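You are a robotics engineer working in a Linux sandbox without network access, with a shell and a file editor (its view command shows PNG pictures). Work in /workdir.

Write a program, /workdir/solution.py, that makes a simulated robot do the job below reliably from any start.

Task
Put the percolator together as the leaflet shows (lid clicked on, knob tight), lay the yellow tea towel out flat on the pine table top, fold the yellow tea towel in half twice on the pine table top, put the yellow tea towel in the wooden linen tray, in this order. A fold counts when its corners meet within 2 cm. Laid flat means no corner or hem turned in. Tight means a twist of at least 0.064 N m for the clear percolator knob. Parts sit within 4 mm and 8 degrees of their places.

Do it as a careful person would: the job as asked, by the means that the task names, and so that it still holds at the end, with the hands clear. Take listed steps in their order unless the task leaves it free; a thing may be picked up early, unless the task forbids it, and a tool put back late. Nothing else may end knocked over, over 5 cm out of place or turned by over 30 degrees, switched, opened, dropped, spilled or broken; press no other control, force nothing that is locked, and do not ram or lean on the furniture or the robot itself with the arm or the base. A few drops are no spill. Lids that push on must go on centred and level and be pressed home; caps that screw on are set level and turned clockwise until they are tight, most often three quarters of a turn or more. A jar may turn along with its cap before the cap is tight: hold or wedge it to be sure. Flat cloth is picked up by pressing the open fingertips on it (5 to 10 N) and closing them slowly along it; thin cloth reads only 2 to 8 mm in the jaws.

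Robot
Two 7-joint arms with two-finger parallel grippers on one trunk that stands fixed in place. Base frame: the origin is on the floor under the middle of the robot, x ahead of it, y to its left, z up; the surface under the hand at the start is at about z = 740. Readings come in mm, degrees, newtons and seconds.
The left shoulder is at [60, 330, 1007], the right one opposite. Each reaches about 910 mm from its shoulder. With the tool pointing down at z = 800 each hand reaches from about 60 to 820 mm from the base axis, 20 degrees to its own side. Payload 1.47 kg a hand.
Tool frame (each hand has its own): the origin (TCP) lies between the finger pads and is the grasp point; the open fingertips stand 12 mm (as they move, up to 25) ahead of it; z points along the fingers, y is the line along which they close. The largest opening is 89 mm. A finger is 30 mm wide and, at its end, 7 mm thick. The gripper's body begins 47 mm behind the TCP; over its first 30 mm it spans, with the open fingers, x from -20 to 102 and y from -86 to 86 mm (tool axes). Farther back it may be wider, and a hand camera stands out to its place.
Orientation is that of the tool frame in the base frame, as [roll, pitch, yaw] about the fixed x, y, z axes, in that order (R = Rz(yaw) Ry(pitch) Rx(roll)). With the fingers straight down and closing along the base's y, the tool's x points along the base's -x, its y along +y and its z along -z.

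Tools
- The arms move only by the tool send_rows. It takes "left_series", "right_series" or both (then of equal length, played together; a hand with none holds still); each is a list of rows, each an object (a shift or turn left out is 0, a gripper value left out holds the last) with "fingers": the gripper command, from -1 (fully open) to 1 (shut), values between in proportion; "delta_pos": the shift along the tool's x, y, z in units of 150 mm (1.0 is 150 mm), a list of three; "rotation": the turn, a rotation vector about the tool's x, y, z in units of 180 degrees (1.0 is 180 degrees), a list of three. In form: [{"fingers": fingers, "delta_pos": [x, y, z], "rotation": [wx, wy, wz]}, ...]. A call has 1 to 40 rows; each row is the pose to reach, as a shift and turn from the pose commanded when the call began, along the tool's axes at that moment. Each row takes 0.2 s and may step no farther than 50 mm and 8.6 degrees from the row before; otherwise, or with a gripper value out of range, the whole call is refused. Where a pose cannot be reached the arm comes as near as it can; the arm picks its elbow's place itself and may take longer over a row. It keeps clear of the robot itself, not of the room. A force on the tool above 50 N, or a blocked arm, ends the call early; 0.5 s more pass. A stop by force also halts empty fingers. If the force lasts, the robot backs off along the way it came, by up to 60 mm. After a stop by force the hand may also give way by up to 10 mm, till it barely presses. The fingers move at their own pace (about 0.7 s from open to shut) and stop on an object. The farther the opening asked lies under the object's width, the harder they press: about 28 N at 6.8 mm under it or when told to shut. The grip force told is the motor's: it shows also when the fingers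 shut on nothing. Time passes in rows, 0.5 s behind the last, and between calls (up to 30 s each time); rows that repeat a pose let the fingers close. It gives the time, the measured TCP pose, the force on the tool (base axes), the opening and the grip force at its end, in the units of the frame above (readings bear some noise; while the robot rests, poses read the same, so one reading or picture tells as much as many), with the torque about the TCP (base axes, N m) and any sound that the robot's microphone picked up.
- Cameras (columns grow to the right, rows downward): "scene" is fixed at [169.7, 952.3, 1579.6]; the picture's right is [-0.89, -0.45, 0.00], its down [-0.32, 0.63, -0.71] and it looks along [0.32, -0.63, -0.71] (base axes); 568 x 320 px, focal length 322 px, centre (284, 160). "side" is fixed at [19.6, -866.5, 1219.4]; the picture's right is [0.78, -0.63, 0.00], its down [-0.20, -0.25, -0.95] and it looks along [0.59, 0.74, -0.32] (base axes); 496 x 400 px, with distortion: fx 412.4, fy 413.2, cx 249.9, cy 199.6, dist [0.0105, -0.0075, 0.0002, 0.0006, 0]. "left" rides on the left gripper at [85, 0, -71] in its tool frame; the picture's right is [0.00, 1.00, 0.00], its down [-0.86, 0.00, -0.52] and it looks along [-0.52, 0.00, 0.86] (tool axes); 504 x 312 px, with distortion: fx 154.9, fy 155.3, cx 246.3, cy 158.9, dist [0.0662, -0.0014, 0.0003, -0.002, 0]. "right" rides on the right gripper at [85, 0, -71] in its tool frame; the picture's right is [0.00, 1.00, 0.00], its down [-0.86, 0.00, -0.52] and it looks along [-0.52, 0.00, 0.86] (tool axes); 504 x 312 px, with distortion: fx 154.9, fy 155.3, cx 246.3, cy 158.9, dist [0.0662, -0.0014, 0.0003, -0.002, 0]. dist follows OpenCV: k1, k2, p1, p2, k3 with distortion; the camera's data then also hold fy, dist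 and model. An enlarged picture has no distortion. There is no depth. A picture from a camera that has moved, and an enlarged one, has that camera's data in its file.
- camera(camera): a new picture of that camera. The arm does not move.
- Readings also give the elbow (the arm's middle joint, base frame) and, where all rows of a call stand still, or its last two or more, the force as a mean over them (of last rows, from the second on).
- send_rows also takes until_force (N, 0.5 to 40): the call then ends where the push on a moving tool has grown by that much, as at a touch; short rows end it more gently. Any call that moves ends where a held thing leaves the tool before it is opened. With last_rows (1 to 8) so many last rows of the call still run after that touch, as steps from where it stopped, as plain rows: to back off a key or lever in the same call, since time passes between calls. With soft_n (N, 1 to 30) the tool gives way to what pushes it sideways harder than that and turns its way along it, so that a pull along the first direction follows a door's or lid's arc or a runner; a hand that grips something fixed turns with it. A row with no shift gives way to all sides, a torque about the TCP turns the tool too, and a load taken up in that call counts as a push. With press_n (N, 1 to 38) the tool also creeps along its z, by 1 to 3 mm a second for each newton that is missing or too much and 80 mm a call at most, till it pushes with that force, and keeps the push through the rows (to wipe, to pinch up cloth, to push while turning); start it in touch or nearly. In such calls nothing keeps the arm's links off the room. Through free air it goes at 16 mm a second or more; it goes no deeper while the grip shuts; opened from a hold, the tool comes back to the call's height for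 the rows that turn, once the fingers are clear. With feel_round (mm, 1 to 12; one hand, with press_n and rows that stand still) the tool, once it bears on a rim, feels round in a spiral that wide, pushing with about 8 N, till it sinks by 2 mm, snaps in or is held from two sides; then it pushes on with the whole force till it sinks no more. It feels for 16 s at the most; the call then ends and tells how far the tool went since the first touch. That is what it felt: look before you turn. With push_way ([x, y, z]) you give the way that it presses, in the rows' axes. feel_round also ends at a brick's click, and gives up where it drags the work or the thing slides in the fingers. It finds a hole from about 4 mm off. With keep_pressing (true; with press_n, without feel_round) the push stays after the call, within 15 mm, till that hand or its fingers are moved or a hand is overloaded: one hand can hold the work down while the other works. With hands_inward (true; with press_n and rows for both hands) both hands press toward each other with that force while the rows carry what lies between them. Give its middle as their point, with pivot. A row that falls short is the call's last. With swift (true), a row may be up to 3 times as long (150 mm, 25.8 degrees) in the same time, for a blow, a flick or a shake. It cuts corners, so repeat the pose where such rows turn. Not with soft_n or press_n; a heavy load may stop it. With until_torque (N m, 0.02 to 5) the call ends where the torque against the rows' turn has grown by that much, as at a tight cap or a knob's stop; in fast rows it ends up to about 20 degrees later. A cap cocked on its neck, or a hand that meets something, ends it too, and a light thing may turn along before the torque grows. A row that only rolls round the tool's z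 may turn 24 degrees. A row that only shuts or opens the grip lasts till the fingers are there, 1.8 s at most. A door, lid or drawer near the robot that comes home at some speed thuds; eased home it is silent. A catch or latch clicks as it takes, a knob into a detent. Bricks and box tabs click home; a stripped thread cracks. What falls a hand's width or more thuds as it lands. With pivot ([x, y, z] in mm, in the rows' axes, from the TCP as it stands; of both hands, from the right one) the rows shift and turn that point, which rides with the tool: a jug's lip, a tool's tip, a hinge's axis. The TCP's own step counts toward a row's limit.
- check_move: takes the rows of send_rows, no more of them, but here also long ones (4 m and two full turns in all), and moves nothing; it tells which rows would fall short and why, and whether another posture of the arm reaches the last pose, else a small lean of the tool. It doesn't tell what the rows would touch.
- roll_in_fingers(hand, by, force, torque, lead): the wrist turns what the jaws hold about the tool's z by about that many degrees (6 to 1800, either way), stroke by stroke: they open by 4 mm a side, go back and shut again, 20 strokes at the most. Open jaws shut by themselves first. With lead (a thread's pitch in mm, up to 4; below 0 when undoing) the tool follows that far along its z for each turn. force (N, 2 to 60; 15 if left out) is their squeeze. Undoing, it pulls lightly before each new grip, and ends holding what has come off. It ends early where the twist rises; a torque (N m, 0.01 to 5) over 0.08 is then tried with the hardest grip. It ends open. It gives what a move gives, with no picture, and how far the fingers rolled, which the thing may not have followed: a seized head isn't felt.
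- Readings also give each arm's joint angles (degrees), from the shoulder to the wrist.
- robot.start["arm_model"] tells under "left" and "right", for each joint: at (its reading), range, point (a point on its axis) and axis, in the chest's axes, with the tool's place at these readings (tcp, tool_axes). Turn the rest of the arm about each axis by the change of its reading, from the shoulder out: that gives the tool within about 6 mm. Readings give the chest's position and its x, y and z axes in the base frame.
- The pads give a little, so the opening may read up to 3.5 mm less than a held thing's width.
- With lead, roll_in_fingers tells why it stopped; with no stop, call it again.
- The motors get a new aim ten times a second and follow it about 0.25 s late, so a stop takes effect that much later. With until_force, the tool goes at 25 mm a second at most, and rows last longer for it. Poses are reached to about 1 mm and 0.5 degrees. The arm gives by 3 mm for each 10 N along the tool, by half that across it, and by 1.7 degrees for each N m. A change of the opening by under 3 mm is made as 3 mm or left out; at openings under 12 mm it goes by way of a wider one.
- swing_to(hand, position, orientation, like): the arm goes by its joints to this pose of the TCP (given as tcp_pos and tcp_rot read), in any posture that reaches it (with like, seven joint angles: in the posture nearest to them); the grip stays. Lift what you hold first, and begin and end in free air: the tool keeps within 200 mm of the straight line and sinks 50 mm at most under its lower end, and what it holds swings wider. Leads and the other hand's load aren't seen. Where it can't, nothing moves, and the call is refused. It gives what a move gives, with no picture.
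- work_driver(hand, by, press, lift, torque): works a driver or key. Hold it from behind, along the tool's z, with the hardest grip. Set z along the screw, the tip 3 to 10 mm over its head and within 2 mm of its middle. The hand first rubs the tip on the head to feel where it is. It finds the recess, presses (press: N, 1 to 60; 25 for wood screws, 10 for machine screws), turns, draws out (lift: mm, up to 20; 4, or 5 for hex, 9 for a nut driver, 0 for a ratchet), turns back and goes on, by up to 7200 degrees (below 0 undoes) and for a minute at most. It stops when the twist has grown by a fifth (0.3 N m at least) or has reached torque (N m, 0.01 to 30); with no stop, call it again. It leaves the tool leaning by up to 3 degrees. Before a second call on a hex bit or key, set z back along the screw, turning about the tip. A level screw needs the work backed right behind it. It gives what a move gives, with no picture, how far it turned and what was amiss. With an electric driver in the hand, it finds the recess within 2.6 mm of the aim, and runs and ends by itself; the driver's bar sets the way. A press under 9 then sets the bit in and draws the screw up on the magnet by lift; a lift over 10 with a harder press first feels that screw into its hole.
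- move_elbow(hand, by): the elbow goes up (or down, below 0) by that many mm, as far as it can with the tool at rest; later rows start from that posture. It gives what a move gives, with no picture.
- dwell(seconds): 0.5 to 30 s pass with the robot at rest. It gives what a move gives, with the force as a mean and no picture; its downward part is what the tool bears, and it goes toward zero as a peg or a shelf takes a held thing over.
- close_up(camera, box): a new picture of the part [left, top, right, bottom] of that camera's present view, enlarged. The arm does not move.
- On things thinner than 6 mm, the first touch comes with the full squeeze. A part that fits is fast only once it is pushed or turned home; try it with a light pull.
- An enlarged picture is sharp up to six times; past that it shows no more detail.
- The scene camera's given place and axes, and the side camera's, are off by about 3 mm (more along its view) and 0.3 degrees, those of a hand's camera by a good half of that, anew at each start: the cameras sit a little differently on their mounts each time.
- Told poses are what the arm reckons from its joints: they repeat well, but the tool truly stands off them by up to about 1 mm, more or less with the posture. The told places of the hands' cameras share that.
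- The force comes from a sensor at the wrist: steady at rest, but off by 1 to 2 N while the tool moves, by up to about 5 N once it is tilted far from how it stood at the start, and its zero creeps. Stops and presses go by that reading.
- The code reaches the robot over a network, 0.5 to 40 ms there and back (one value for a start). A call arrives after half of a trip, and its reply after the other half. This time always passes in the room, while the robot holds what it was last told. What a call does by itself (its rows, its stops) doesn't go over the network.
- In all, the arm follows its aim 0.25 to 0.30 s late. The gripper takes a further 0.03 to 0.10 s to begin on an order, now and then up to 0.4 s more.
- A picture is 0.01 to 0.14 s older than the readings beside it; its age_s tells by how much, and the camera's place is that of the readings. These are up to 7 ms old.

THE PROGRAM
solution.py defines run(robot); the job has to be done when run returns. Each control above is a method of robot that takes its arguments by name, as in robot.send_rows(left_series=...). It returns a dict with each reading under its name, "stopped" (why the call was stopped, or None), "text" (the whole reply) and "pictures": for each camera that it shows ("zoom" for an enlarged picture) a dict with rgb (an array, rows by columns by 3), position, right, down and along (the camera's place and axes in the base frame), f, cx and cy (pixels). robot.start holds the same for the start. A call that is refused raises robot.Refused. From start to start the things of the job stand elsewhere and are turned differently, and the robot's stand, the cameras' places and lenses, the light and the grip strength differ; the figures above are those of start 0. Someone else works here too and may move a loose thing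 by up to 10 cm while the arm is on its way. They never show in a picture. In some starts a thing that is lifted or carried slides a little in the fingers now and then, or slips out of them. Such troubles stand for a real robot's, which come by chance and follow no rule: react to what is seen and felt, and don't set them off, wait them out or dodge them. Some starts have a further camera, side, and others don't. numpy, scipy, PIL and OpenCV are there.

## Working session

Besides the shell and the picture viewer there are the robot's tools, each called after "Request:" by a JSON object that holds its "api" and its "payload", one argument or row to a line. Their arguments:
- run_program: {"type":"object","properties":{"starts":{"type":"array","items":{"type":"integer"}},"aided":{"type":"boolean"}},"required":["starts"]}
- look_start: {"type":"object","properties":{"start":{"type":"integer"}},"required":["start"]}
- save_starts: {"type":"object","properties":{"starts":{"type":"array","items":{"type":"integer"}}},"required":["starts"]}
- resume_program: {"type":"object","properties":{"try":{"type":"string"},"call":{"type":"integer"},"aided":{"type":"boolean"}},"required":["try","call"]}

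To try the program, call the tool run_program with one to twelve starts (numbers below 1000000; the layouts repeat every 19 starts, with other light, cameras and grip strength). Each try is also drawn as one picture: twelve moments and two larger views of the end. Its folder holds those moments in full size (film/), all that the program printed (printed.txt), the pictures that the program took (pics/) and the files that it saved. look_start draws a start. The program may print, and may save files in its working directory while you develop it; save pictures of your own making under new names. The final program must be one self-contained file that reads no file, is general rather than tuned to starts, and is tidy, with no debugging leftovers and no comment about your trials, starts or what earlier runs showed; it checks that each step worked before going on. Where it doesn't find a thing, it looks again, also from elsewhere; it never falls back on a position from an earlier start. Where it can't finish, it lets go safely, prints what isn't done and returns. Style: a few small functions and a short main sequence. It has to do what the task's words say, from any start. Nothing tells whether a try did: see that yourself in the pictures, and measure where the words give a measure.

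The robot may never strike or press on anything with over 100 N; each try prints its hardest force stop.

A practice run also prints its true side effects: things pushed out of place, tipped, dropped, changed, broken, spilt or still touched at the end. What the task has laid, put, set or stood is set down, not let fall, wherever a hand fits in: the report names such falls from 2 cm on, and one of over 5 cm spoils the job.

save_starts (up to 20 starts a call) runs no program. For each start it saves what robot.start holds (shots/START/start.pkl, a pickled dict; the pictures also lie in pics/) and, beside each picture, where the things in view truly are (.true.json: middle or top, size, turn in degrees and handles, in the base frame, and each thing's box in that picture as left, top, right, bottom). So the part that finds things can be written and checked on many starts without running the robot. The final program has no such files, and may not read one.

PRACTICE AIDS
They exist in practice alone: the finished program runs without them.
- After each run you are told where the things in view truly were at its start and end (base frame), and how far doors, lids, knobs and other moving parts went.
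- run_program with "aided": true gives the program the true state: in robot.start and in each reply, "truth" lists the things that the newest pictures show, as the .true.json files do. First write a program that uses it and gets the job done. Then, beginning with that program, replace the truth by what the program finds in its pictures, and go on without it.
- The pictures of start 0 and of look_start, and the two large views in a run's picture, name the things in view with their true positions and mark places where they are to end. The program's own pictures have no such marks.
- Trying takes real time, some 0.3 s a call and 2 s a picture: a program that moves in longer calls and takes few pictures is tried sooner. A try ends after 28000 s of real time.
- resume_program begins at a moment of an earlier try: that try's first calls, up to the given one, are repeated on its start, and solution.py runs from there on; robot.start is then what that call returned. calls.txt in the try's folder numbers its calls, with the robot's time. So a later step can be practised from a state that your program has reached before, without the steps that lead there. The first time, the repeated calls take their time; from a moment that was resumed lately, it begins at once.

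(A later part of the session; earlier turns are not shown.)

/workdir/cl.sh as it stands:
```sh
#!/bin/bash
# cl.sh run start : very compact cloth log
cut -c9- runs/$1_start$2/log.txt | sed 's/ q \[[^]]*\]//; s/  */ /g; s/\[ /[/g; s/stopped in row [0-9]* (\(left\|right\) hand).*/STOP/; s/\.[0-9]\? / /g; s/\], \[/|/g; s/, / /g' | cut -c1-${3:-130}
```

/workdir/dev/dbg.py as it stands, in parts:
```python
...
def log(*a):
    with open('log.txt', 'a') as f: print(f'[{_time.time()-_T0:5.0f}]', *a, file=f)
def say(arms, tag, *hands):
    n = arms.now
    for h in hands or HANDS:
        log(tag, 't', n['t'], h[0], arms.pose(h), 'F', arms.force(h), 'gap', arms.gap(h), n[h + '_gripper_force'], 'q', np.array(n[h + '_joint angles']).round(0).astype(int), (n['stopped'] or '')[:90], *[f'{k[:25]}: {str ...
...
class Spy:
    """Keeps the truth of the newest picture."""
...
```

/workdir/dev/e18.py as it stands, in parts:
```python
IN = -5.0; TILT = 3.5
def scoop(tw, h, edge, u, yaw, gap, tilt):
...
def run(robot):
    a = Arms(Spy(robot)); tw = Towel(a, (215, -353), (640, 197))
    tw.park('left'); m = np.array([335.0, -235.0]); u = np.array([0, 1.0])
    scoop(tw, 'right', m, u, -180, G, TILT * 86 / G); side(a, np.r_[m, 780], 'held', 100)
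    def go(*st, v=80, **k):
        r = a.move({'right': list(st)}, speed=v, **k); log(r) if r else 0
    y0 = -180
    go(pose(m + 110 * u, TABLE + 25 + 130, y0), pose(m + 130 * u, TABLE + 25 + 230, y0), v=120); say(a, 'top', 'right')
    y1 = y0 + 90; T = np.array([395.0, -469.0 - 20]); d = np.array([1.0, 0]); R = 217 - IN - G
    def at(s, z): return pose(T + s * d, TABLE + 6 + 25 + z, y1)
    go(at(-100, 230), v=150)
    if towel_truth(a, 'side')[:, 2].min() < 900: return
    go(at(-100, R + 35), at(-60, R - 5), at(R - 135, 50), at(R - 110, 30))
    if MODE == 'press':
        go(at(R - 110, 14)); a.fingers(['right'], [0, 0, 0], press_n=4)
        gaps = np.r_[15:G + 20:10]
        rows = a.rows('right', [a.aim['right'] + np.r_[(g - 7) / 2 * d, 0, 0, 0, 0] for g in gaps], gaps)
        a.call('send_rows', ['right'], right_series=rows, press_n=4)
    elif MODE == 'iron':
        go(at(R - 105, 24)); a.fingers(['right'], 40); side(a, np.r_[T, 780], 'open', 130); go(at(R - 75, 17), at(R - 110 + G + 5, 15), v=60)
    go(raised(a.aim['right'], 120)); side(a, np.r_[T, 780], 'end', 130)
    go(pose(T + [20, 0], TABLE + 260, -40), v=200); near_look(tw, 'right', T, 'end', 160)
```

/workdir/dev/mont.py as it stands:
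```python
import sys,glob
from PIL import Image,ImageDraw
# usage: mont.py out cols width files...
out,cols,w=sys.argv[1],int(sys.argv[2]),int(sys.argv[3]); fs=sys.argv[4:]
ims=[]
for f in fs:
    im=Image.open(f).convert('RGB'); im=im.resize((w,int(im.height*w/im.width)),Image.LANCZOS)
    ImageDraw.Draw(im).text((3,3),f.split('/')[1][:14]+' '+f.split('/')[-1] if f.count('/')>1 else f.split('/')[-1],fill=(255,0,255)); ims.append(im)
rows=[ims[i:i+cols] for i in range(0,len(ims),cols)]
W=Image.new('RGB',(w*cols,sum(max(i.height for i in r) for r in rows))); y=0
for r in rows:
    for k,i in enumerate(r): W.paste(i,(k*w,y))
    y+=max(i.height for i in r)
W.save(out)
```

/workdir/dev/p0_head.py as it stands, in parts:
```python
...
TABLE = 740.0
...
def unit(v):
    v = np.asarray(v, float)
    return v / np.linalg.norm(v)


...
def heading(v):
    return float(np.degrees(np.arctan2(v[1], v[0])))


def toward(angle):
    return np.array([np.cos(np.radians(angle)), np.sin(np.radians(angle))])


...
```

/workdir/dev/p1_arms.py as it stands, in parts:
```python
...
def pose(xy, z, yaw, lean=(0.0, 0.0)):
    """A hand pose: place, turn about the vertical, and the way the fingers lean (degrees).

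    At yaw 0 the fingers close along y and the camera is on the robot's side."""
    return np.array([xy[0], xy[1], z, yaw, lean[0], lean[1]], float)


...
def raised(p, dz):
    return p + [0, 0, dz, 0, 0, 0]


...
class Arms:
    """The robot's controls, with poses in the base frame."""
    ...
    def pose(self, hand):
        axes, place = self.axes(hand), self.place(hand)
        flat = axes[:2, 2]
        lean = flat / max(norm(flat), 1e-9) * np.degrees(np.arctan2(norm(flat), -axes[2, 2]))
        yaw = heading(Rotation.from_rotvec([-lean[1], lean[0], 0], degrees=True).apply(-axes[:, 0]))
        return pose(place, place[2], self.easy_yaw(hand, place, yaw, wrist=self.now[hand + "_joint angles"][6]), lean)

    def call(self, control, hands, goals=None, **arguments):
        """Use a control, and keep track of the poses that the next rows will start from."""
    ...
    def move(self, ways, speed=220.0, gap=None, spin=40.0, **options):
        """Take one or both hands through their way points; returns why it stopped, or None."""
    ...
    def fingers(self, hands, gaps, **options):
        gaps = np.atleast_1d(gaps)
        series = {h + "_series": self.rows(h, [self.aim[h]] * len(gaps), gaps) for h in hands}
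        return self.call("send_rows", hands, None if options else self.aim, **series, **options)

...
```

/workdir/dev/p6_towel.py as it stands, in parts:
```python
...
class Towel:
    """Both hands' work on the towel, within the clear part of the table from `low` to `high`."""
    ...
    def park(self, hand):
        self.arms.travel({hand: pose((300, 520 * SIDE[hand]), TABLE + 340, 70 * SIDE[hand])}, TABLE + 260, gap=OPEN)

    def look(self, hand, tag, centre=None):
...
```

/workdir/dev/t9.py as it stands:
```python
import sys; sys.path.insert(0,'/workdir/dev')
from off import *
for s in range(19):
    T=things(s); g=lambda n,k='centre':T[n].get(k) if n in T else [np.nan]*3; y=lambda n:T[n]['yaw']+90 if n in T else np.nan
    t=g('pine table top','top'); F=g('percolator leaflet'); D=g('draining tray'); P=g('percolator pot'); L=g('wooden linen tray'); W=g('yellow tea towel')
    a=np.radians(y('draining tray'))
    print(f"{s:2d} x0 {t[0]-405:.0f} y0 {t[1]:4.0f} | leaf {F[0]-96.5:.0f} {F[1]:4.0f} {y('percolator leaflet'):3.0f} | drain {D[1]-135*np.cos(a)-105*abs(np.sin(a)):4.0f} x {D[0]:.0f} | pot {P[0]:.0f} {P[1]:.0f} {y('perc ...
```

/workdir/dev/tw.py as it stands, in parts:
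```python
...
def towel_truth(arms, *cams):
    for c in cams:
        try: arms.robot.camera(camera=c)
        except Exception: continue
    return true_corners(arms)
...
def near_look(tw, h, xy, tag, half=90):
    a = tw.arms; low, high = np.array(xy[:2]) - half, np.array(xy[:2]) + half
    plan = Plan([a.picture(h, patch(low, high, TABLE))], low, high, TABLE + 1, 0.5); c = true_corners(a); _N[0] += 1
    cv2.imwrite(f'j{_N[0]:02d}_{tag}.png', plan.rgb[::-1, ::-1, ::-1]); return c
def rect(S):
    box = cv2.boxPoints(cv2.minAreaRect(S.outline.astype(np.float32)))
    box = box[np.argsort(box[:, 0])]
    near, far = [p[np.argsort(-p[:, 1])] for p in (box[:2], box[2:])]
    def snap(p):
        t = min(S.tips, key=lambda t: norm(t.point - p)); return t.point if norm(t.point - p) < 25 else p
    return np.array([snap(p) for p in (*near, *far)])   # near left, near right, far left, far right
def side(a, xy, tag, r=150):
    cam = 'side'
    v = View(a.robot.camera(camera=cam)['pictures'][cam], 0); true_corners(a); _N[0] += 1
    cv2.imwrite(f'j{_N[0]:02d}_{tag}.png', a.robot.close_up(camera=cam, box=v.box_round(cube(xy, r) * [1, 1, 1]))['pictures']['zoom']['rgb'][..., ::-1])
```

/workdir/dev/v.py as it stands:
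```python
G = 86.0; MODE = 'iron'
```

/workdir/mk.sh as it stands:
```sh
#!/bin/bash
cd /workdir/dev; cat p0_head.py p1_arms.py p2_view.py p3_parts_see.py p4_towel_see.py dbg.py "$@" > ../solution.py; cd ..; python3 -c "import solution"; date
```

View /workdir/m0.png

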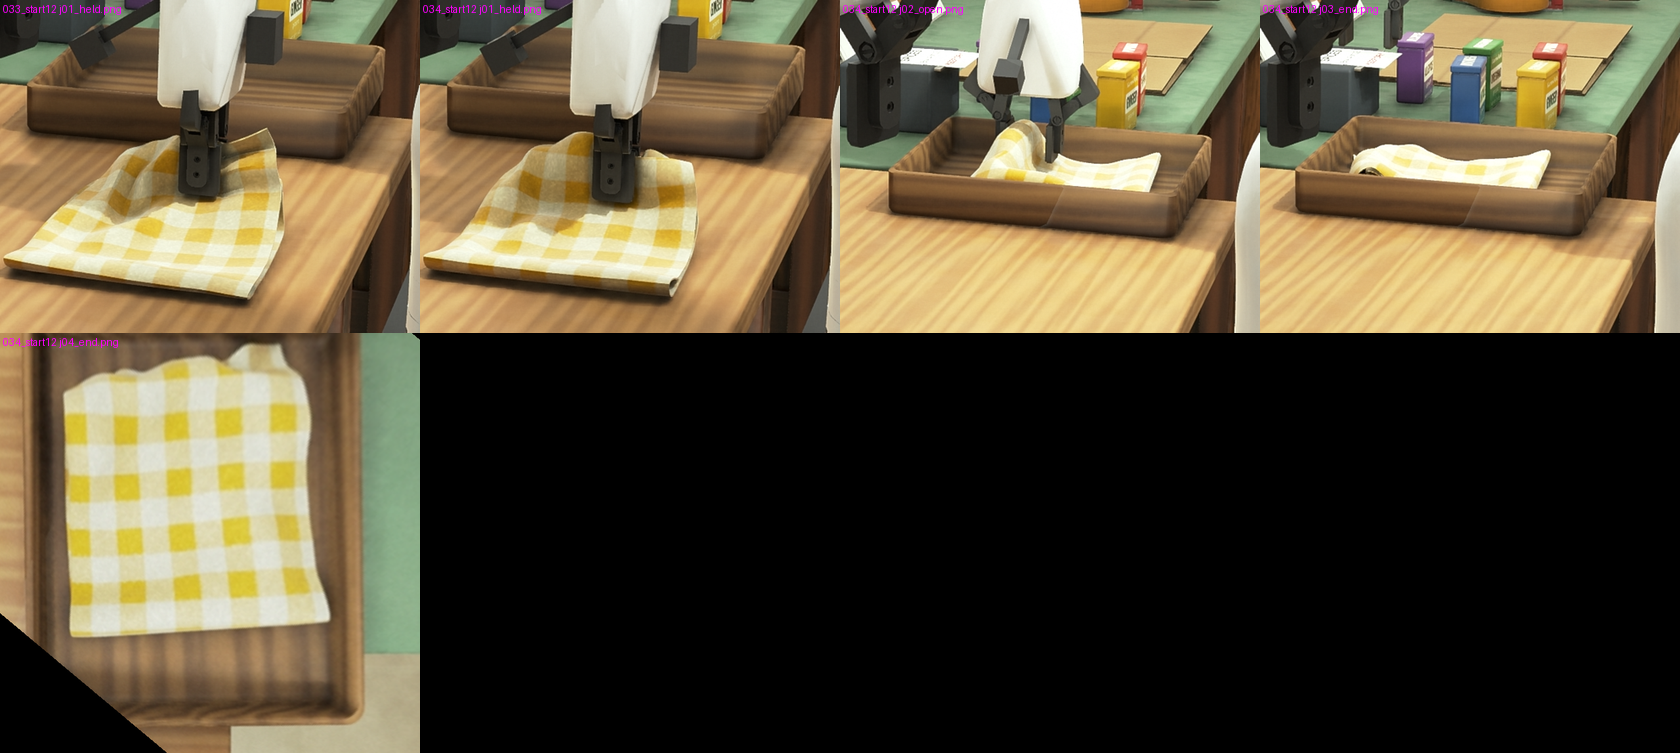

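```bash
cd /workdir; ls runs/034_start12/film runs/034_start12/pics | head -40; python3 dev/mont.py m0.png 2 800 shots/0/pics/*scene.png shots/0/pics/*side.png shots/12/pics/*scene.png shots/12/pics/*side.png; python3 dev/t9.py
```

```text
runs/034_start12/film:
00_276s.png
01_276s.png
02_293s.png
03_293s.png
04_293s.png
05_293s.png
06_310s.png
07_310s.png
08_310s.png
09_310s.png
10_314s.png
11_314s.png

runs/034_start12/pics:
169_zoom.json
169_zoom.png
178_side.json
178_side.png
179_zoom.json
179_zoom.png
182_side.json
182_side.png
186_side.json
186_side.png
187_zoom.json
187_zoom.png
191_side.json
191_side.png
192_zoom.json
192_zoom.png
194_right.json
194_right.png
195_zoom.json
195_zoom.png
 0 x0 265 y0   98 | leaf 674   98   0 | drain  275 x 415 | pot 642 453 -110 | linen 506 -154  -2 | towel 495 66
 1 x0 nan y0  nan | leaf 564  111  -5 | drain  263 x 343 | pot 595 433  -15 | linen 448 -256   8 | towel 445 68
 2 x0 215 y0  -52 | leaf nan  nan nan | drain   81 x 373 | pot 570 303   85 | linen 427 -305  24 | towel 436 -98
 3 x0 265 y0   -2 | leaf nan  nan nan | drain  164 x 406 | pot 641 378  130 | linen nan nan nan | towel 508 -11
 4 x0 265 y0   -2 | leaf 670  -23  -1 | drain  171 x 387 | pot 597 314  -53 | linen 485 -324   5 | towel 431 -59
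 5 x0 215 y0   98 | leaf 618  105   1 | drain  281 x 341 | pot 557 432  156 | linen 436 -236  -4 | towel 452 87
 6 x0 215 y0  -52 | leaf 590  -55  -2 | drain  128 x 343 | pot 581 331  137 | linen 396 -347   4 | towel 452 -98
 7 x0 215 y0   -2 | leaf 600  -21  -3 | drain  144 x 343 | pot 583 284  156 | linen 399 -338  -8 | towel 450 -7
 8 x0 215 y0   -2 | leaf 594   -3   4 | drain  172 x 340 | pot 560 366    5 | linen 447 -363  -1 | towel 485 4
 9 x0 215 y0   -2 | leaf 580   32  -3 | drain  144 x 358 | pot 585 344    6 | linen 409 -358   2 | towel 461 15
10 x0 215 y0   -2 | leaf 604  -25  -2 | drain  155 x 349 | pot 586 320 -130 | linen 379 -332   5 | towel 428 -73
11 x0 215 y0   98 | leaf 616   83  -1 | drain  245 x 373 | pot 592 484   75 | linen 406 -227   0 | towel 403 50
12 x0 215 y0   -2 | leaf 624   -2   0 | drain  198 x 344 | pot 561 339  -48 | linen 452 -253   7 | towel 452 -18
13 x0 215 y0   48 | leaf 624   48   0 | drain  220 x 346 | pot 539 284  103 | linen 421 -290  -7 | towel 446 49
14 x0 215 y0   98 | leaf 574  143  10 | drain  269 x 378 | pot 592 458  -95 | linen 430 -255  -7 | towel 423 42
15 x0 265 y0   -2 | leaf nan  nan nan | drain  121 x 405 | pot 606 266   86 | linen 463 -290  11 | towel 463 -31
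16 x0 215 y0   -2 | leaf 624   -2   0 | drain  195 x 345 | pot 595 311  -80 | linen 416 -283 -26 | towel 385 -25
17 x0 215 y0   48 | leaf 600   47  -3 | drain  243 x 337 | pot 551 424  -40 | linen 386 -236  -6 | towel 483 62
18 x0 nan y0  nan | leaf 570  105   8 | drain  268 x 344 | pot 590 469 -137 | linen 378 -229  -2 | towel 401 71
```

View /workdir/m0.png

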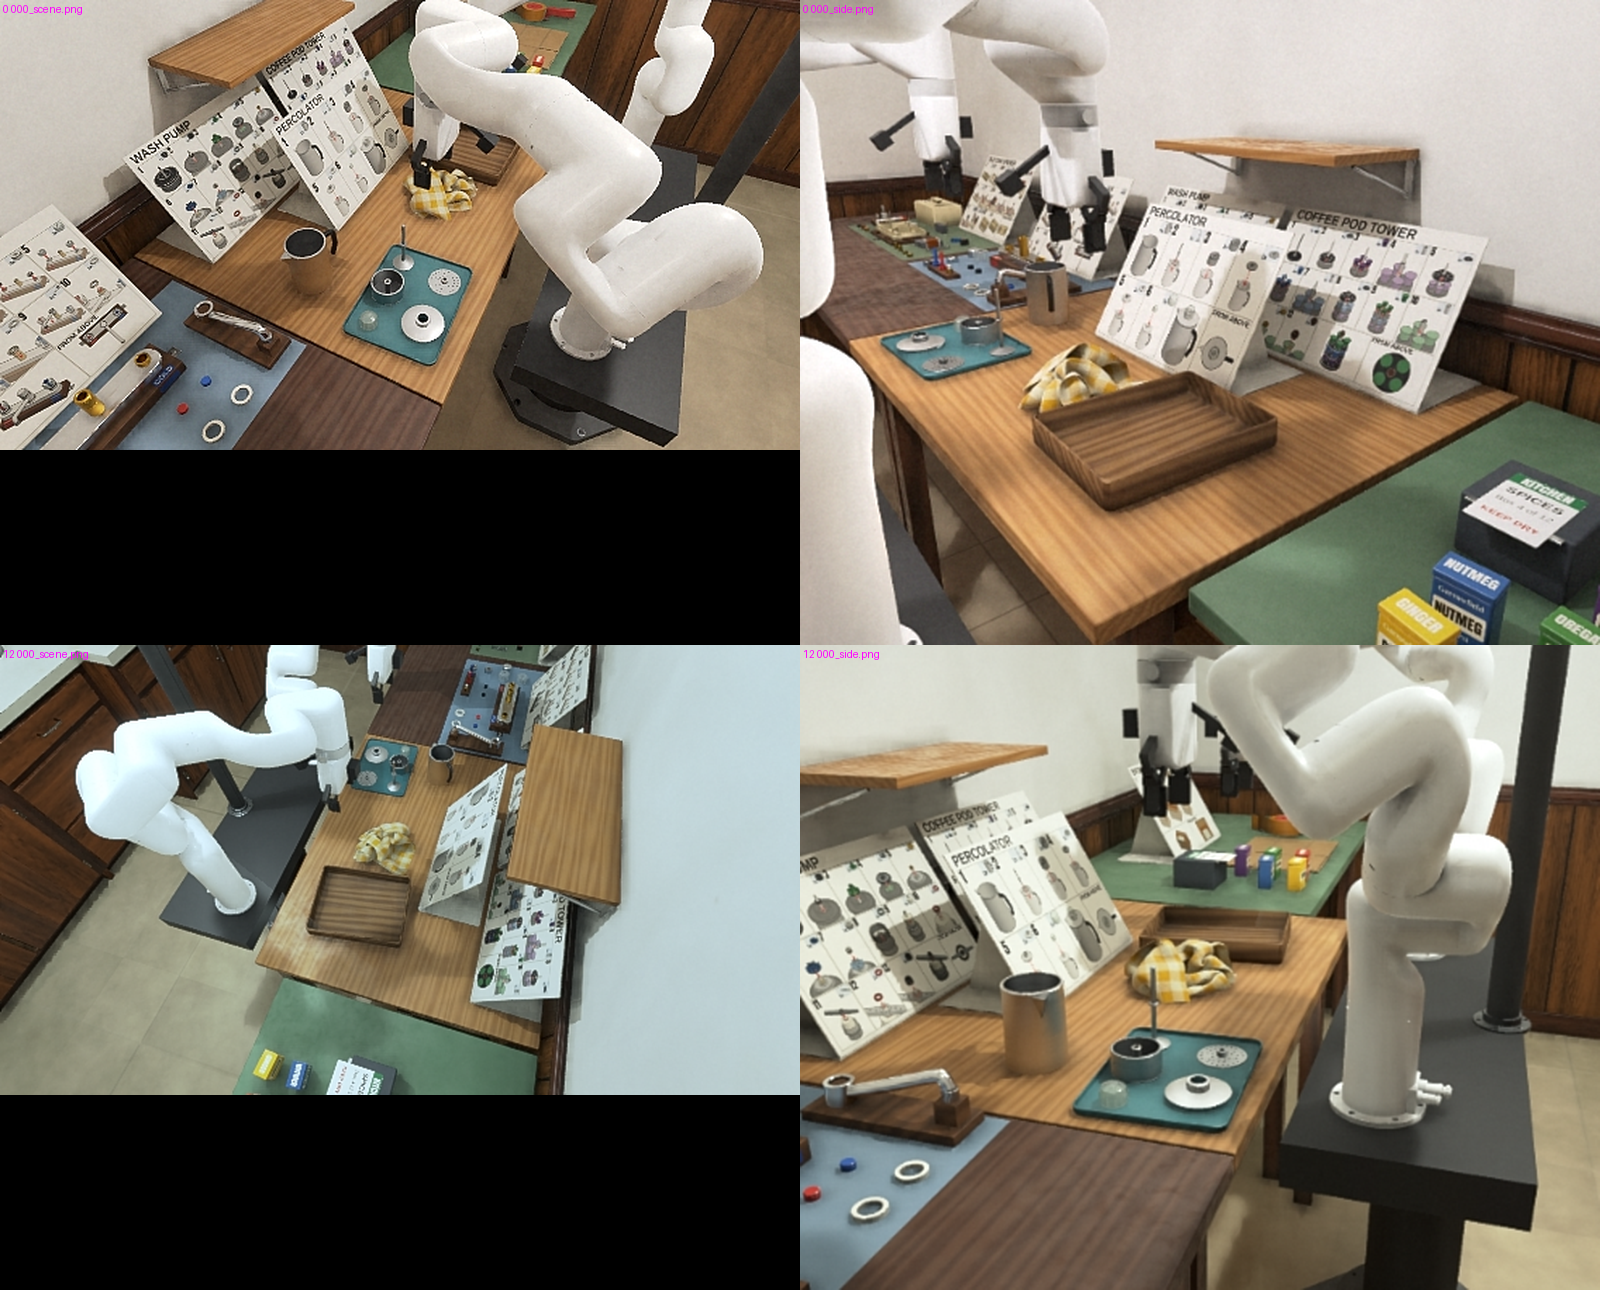

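```bash
cd /workdir; cat runs/025_start12/log.txt | tail -3 | cut -c1-200; sed -n '1,/^def run/p' dev/e18.py | head -n -1 > dev/e19.py; cat >> dev/e19.py <<'EOF'
def run(robot):
    a = Arms(Spy(robot)); tw = Towel(a, (215, -353), (640, 197))
    S = tw.look('left', 'folded'); c = rect(S); log(c.round(1).tolist())
    u = unit(c[1] + c[3] - c[0] - c[2]); m = (c[0] + c[2]) / 2
    m = m + u * ((S.outline - m) @ u)[np.abs((S.outline - m) @ toward(heading(u) + 90)) < 15].min(); log(m, u)
    tw.park('left'); y0 = heading(u) - 90
    scoop(tw, 'right', m, u, y0, G, 6); side(a, np.r_[m, 780], 'held', 100)
    def go(*st, v=80, **k):
        r = a.move({'right': list(st)}, speed=v, **k); log(r) if r else 0
    go(pose(m + 110 * u, TABLE + 25 + 130, y0), pose(m + 150 * u, TABLE + 25 + 260, y0), v=120); say(a, 'top', 'right'); side(a, np.r_[m + 150 * u, 910], 'top', 130)
    y1 = -90 if MODE == 'plain' else -270; T = np.array([395.0, -469.0]); d = np.array([-1.0, 0]); R = 217 - IN - G
    def at(s, z): return pose(T + (s - 136.5) * d, TABLE + 6 + 25 + z, y1)
    go(at(-50, 260), v=150); towel_truth(a, 'side')
    go(at(-50, R + 14), at(30, R + 5), at(100, 135)); side(a, np.r_[T, 830], 'sweep', 150)
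    go(at(150, 70), at(185, 35), at(R + 28, 15)); side(a, np.r_[T, 780], 'placed', 130)
    a.fingers(['right'], 24); go(at(245, 15), v=60)
    go(raised(a.aim['right'], 120)); side(a, np.r_[T, 780], 'end', 130)
    go(pose(T + [20, 0], TABLE + 260, -40), v=200); near_look(tw, 'right', T, 'end', 160)
EOF
echo "G = 50.0; MODE = 'plain'" > dev/v.py; ./mk.sh p6_towel.py tw.py v.py e19.py
```

```text
[  122]    true [[276, -233, 759], [272, -234, 743], [287, -232, 747], [295, -237, 758]] open 0.27 top 770.0
[  122] LOOK8 fold2 area 0.277 hems []
[  122] [[255.9, -22.8], [272.1, -234.8], [444.0, -20.3], [432.5, -231.4]]
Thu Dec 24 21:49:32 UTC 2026
```

Request:
{"api": "resume_program", "payload": {
  "try": "025_start12",
  "call": 136,
  "aided": true
}}

```text
start 12: the program ran to its end; ended at 317 s after 31 calls; force stops 0; side effects: linen box was pushed out of place; picture: runs/035_start12/film.png
truly, at the start (base frame, mm): percolator pot middle [561.0, 339.0, 802.0], turned -48.0 degrees; pump stem middle [406.0, 251.0, 808.0], turned -87.0 degrees; grounds basket middle [399.0, 343.0, 764.0], turned -87.0 degrees; spreader plate middle [296.0, 260.0, 750.0], turned -87.0 degrees; percolator lid middle [293.0, 385.0, 756.0], turned -87.0 degrees; clear percolator knob middle [397.0, 432.0, 758.0], turned -87.0 degrees; yellow tea towel middle [452.0, -18.0, 765.0], its own corners [[366.0, -88.0, 741.0], [435.0, 27.0, 743.0], [410.0, 65.0, 742.0], [537.0, -123.0, 741.0]], 21% lying open; pine table top top [620.0, -2.0, 740.0], turned 90.0 degrees; linen box top [452.0, -253.0, 746.0], turned -83.0 degrees; wooden linen tray middle [452.0, -253.0, 762.0], turned -83.0 degrees; draining tray middle [344.0, 338.0, 746.0], turned -87.0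 degrees; percolator leaflet middle [720.0, -2.0, 873.0], turned -90.0 degrees
truly, at the end (base frame, mm): percolator pot middle [561.0, 339.0, 802.0], turned -48.0 degrees; pump stem middle [406.0, 251.0, 808.0], turned -87.0 degrees; grounds basket middle [399.0, 343.0, 764.0], turned -87.0 degrees; spreader plate middle [296.0, 260.0, 750.0], turned -87.0 degrees; percolator lid middle [293.0, 385.0, 756.0], turned -87.0 degrees; clear percolator knob middle [397.0, 432.0, 758.0], turned -87.0 degrees; yellow tea towel middle [429.0, -452.0, 763.0], its own corners [[486.0, -525.0, 752.0], [515.0, -523.0, 747.0], [499.0, -346.0, 747.0], [539.0, -440.0, 753.0]], 28% lying open; pine table top top [620.0, -2.0, 740.0], turned 90.0 degrees; linen box top [395.0, -469.0, 746.0], turned -90.0 degrees; wooden linen tray middle [395.0, -469.0, 762.0], turned -90.0 degrees; ginger tin middle [385.0, -735.0, 778.0], turned -95.0 degrees; nutmeg tin middle [465.0, -735.0, 778.0], turned -84.0 degrees; moving label middle [605.0, -715.0, 815.0], turned -90.0 degrees; draining tray middle [344.0, 338.0, 746.0], turned -87.0 degrees; label feeder middle [631.0, -715.0, 777.0], turned -90.0 degrees; paprika tin middle [390.0, -830.0, 778.0], turned -86.0 degrees
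```

```bash
cd /workdir; ./cl.sh 035 12; python3 dev/mont.py m0.png 4 420 runs/035_start12/j0*.png
```

```text
 true [[276 -233 759|272 -234 743|287 -232 747|295 -237 758]] open 0.27 top 770.0
LOOK1 folded area 0.276 hems []
[[256.1 -22.7|272.2 -234.2|444.4 -21.1|430.9 -231.5]]
[350 -20.9] [0 -1.]
shut t 294 r [351 -55 767 -179 0 -5.3] F [-0 1 8.2] gap 12 18 
 true [[276 -235 758|273 -240 742|288 -238 747|296 -241 759]] open 0.24 top 789.0
top t 299 r [350 -170 1025 -179 0 -0.1] F [0 0 0 ] gap 10 15 
 true [[294 -193 818|306 -137 790|368 -181 741|393 -218 741]] open 0 top 1022.0
 true [[581 -521 824|532 -512 799|504 -355 741|624 -422 741]] open 0.14 top 1029.0
 true [[564 -518 758|544 -509 741|496 -329 743|611 -411 745]] open 0.23 top 903.0
 true [[516 -521 753|531 -524 763|502 -344 744|545 -417 746]] open 0.26 top 815.0
 true [[486 -525 752|515 -523 747|499 -346 747|539 -440 753]] open 0.28 top 811.0
 true [[486 -525 752|515 -523 747|499 -346 747|539 -440 753]] open 0.28 top 811.0
```

View /workdir/m0.png

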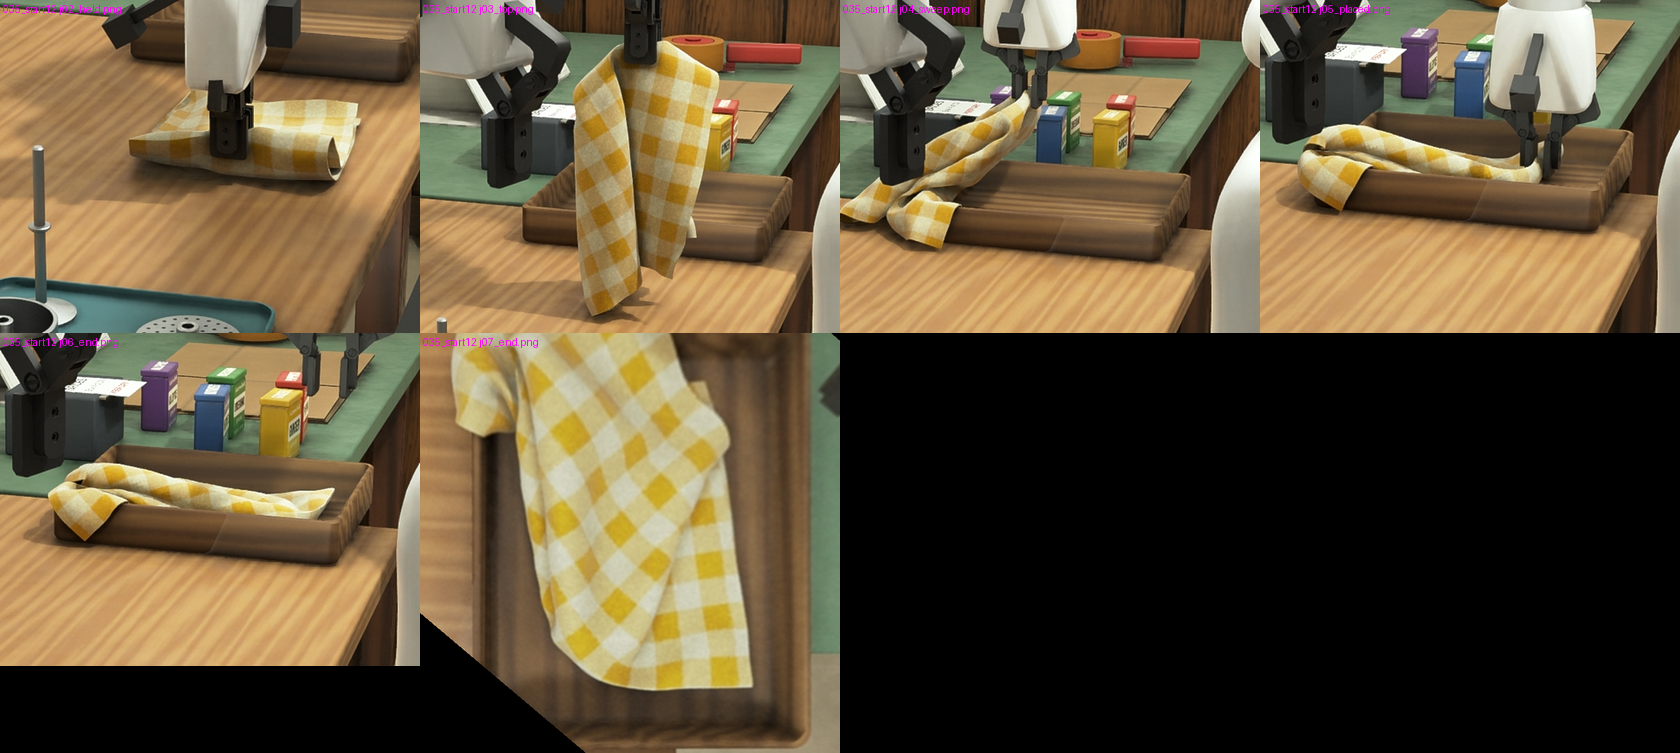

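```bash
cd /workdir; python3 - <<'EOF'
s=open('dev/e19.py').read()
s=s.replace("G, 6); side","G, 3.5); side").replace("pose(m + 150 * u, TABLE + 25 + 260, y0)","pose(m + 150 * u, TABLE + 25 + 220, y0)").replace("go(at(-50, 260), v=150)","go(at(-50, 220), v=150)")
s=s.replace("go(at(-50, R + 14), at(30, R + 5), at(100, 135))","go(at(-50, R + 14), at(30, R + 5), at(80, 110))").replace("go(at(150, 70), at(185, 35), at(R + 28, 15))","go(at(R - 20, 70), at(R + 15, 35), at(R + 28, 15))")
s=s.replace("a.fingers(['right'], 24); go(at(245, 15), v=60)","""a.fingers(['right'], [0, 0, 0], press_n=4)
    gaps = np.r_[15:G + 10:10]
    rows = a.rows('right', [a.aim['right'] + np.r_[(g - 7) / 2 * d, 0, 0, 0, 0] for g in gaps], gaps)
    a.call('send_rows', ['right'], right_series=rows, press_n=4)""")
open('dev/e20.py','w').write(s)
EOF
echo "G = 87.0; MODE = 'plain'" > dev/v.py; ./mk.sh p6_towel.py tw.py v.py e20.py
```

```text
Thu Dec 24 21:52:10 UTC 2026
```

Request:
{"api": "resume_program", "payload": {
  "try": "025_start12",
  "call": 136,
  "aided": true
}}

```text
start 12: the program ran to its end; ended at 318 s after 31 calls; force stops 0; side effects: linen box was pushed out of place; picture: runs/036_start12/film.png
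truly, at the start (base frame, mm): percolator pot middle [561.0, 339.0, 802.0], turned -48.0 degrees; pump stem middle [406.0, 251.0, 808.0], turned -87.0 degrees; grounds basket middle [399.0, 343.0, 764.0], turned -87.0 degrees; spreader plate middle [296.0, 260.0, 750.0], turned -87.0 degrees; percolator lid middle [293.0, 385.0, 756.0], turned -87.0 degrees; clear percolator knob middle [397.0, 432.0, 758.0], turned -87.0 degrees; yellow tea towel middle [452.0, -18.0, 765.0], its own corners [[366.0, -88.0, 741.0], [435.0, 27.0, 743.0], [410.0, 65.0, 742.0], [537.0, -123.0, 741.0]], 21% lying open; pine table top top [620.0, -2.0, 740.0], turned 90.0 degrees; linen box top [452.0, -253.0, 746.0], turned -83.0 degrees; wooden linen tray middle [452.0, -253.0, 762.0], turned -83.0 degrees; draining tray middle [344.0, 338.0, 746.0], turned -87.0 degrees; percolator leaflet middle [720.0, -2.0, 873.0], turned -90.0 degrees
truly, at the end (base frame, mm): percolator pot middle [561.0, 339.0, 802.0], turned -48.0 degrees; pump stem middle [406.0, 251.0, 808.0], turned -87.0 degrees; grounds basket middle [399.0, 343.0, 764.0], turned -87.0 degrees; spreader plate middle [296.0, 260.0, 750.0], turned -87.0 degrees; percolator lid middle [293.0, 385.0, 756.0], turned -87.0 degrees; clear percolator knob middle [397.0, 432.0, 758.0], turned -87.0 degrees; yellow tea towel middle [407.0, -465.0, 753.0], its own corners [[489.0, -558.0, 754.0], [510.0, -554.0, 748.0], [509.0, -536.0, 755.0], [508.0, -526.0, 764.0]], 26% lying open; pine table top top [620.0, -2.0, 740.0], turned 90.0 degrees; linen box top [395.0, -469.0, 746.0], turned -90.0 degrees; wooden linen tray middle [395.0, -469.0, 762.0], turned -90.0 degrees; ginger tin middle [385.0, -735.0, 778.0], turned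 -95.0 degrees; nutmeg tin middle [465.0, -735.0, 778.0], turned -84.0 degrees; moving label middle [605.0, -715.0, 815.0], turned -90.0 degrees; draining tray middle [344.0, 338.0, 746.0], turned -87.0 degrees; label feeder middle [631.0, -715.0, 777.0], turned -90.0 degrees; paprika tin middle [390.0, -830.0, 778.0], turned -86.0 degrees
```

```bash
cd /workdir; ./cl.sh 036 12; python3 dev/mont.py m0.png 4 420 runs/036_start12/j0*.png
```

```text
 true [[276 -233 759|272 -234 743|287 -232 747|295 -237 758]] open 0.27 top 770.0
LOOK1 folded area 0.276 hems []
[[255.8 -22.7|272.3 -234.3|444.5 -21.1|430.8 -231.5]]
[350 -20.9] [0 -1.]
shut t 295 r [352 -94 769 -179 0 -3.2] F [-0 0 12.4] gap 11 19 
 true [[272 -226 758|271 -237 743|286 -235 748|294 -237 760]] open 0.21 top 811.0
top t 299 r [350 -171 985 -180 -0 0.2] F [0 -0 -0.1] gap 6 14 
 true [[268 -202 833|274 -158 807|284 -176 809|295 -198 815]] open 0.07 top 1008.0
 true [[609 -552 838|570 -545 811|580 -536 813|602 -523 817]] open 0.07 top 1013.0
 true [[551 -559 788|548 -551 753|561 -539 763|573 -526 779]] open 0.18 top 903.0
 true [[489 -558 754|510 -554 748|509 -536 755|507 -526 764]] open 0.21 top 809.0
 true [[489 -558 754|510 -554 748|509 -536 755|508 -526 764]] open 0.26 top 783.0
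 true [[489 -558 754|510 -554 748|509 -536 755|508 -526 764]] open 0.26 top 783.0
```

View /workdir/m0.png

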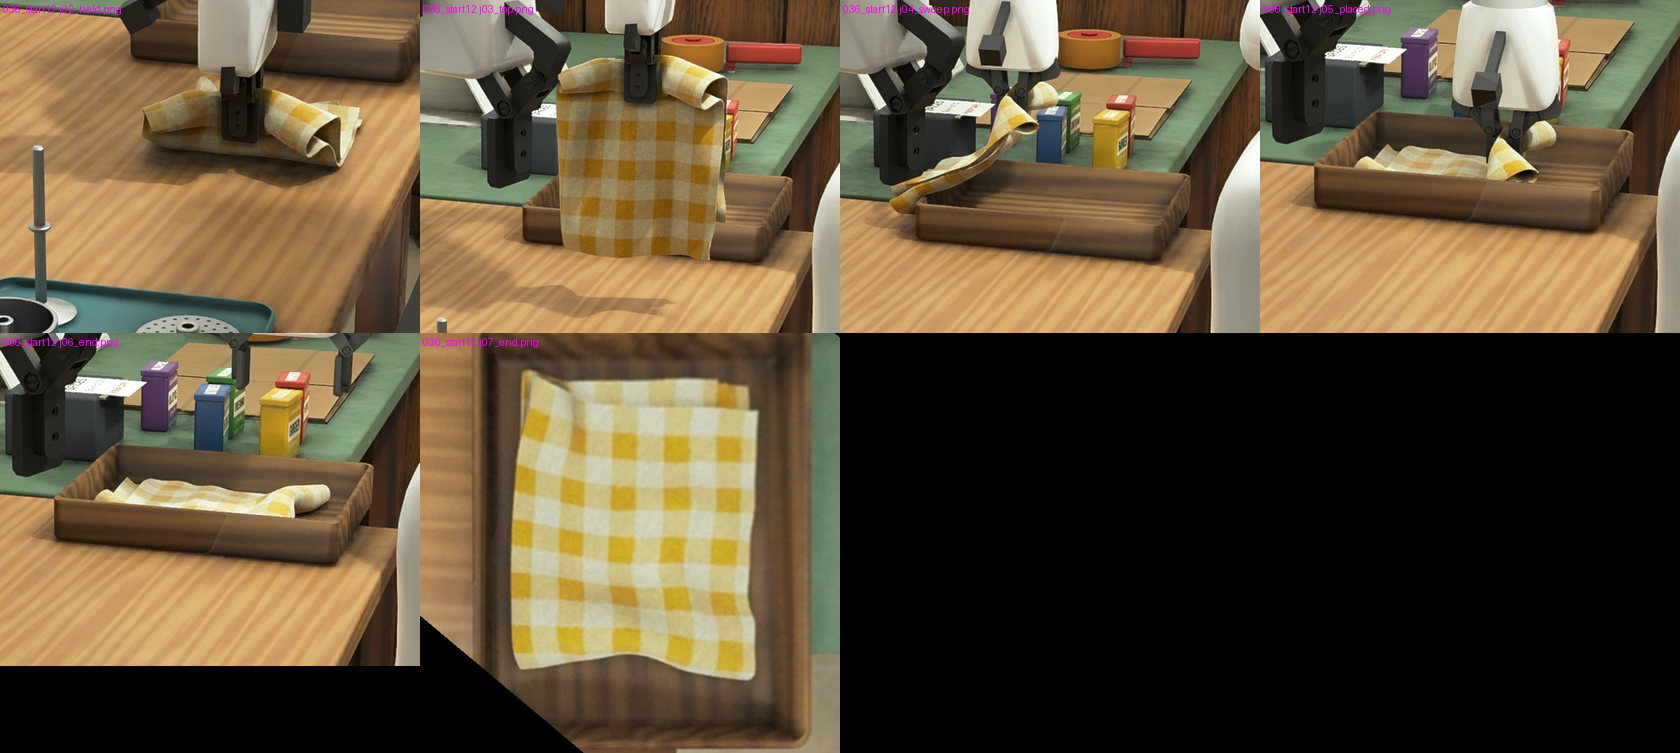

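```bash
cd /workdir; ./ev.py 020 210
```

```text
== 0 SHORT {'right': (array([ 519.5, -27.6, 1151.3]), array([ 524.2, -0.3, 1160. , 0. , -11. ,  |1 top 0.211 r0.0 TROUBLE is not in the hand SHORT {'right': (array([ 511.9, 21.6, 1131.9]), array([ 524.2, -0.3, 1160. , 0. , -11. , 0 |2 top 0.215 r1.0 TROUBLE could not be carried on SHORT {'right': (array([ 513.8, 30.8, 1181.9]), array([ 524.2, -0.3, 1160. , 0. , -11. , 0 |3 top 0.212 r2.4 |4 trail 0.45 l2.4 W447/2.4/2.4 SHORT {'right': (array([ 533.1, -28.2, 1137.5]), array([ 524.2, -0.3, 1160. , 0. , -11. ,  |5 top 0.648 [1.1 0.91 0.89] l2.4 r2.4 W395/2.4/2.4 SHORT {'right': (array([ 535.8, -27.8, 1137.6]), array([ 524.2, -0.3, 1160. , 0. , -11. ,  |6 end 0.9 [1.14 1.03]
== 12 |1 top 0.21 r3.2 |2 trail 0.257 l2.0 W341/2.0/3.2 |3 top 0.546 [0.71 0.69 0.59] l0.0 r0.0 TROUBLE is not in the hand |4 top 0.555 [0.79 0.74 0.6] l6.9 r4.8 W330/3.2/2.4 |5 top 0.769 [1.04] l2.4 r2.4 W411/2.4/2.4 |6 end 1.051 [1.14 1.12]
== 4 |1 top 0.203 r2.9 SHORT {'left': (array([ 510.7, 22.9, 1155.6]), array([ 520.4, 4. , 1160. , 0. , -11. , 0.  |2 trail 0.352 l0.0 TROUBLE is not in the hand |3 top 0.159 r0.0 TROUBLE is not in the hand |4 top 0.174 r0.0 TROUBLE is not in the hand |5 top 0.175 r0.0 TROUBLE is not in the hand |6 end 0.174
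== 7 |1 top 0.211 r2.4 |2 trail 0.438 l2.7 W455/2.7/2.4 |3 top 0.626 [0.96 0.85 0.72] l2.1 r0.0 TROUBLE is not in the hand |4 top 0.328 r1.5 TROUBLE could not be carried on |5 top 0.246 r0.0 TROUBLE is not in the hand |6 end 0.245
```

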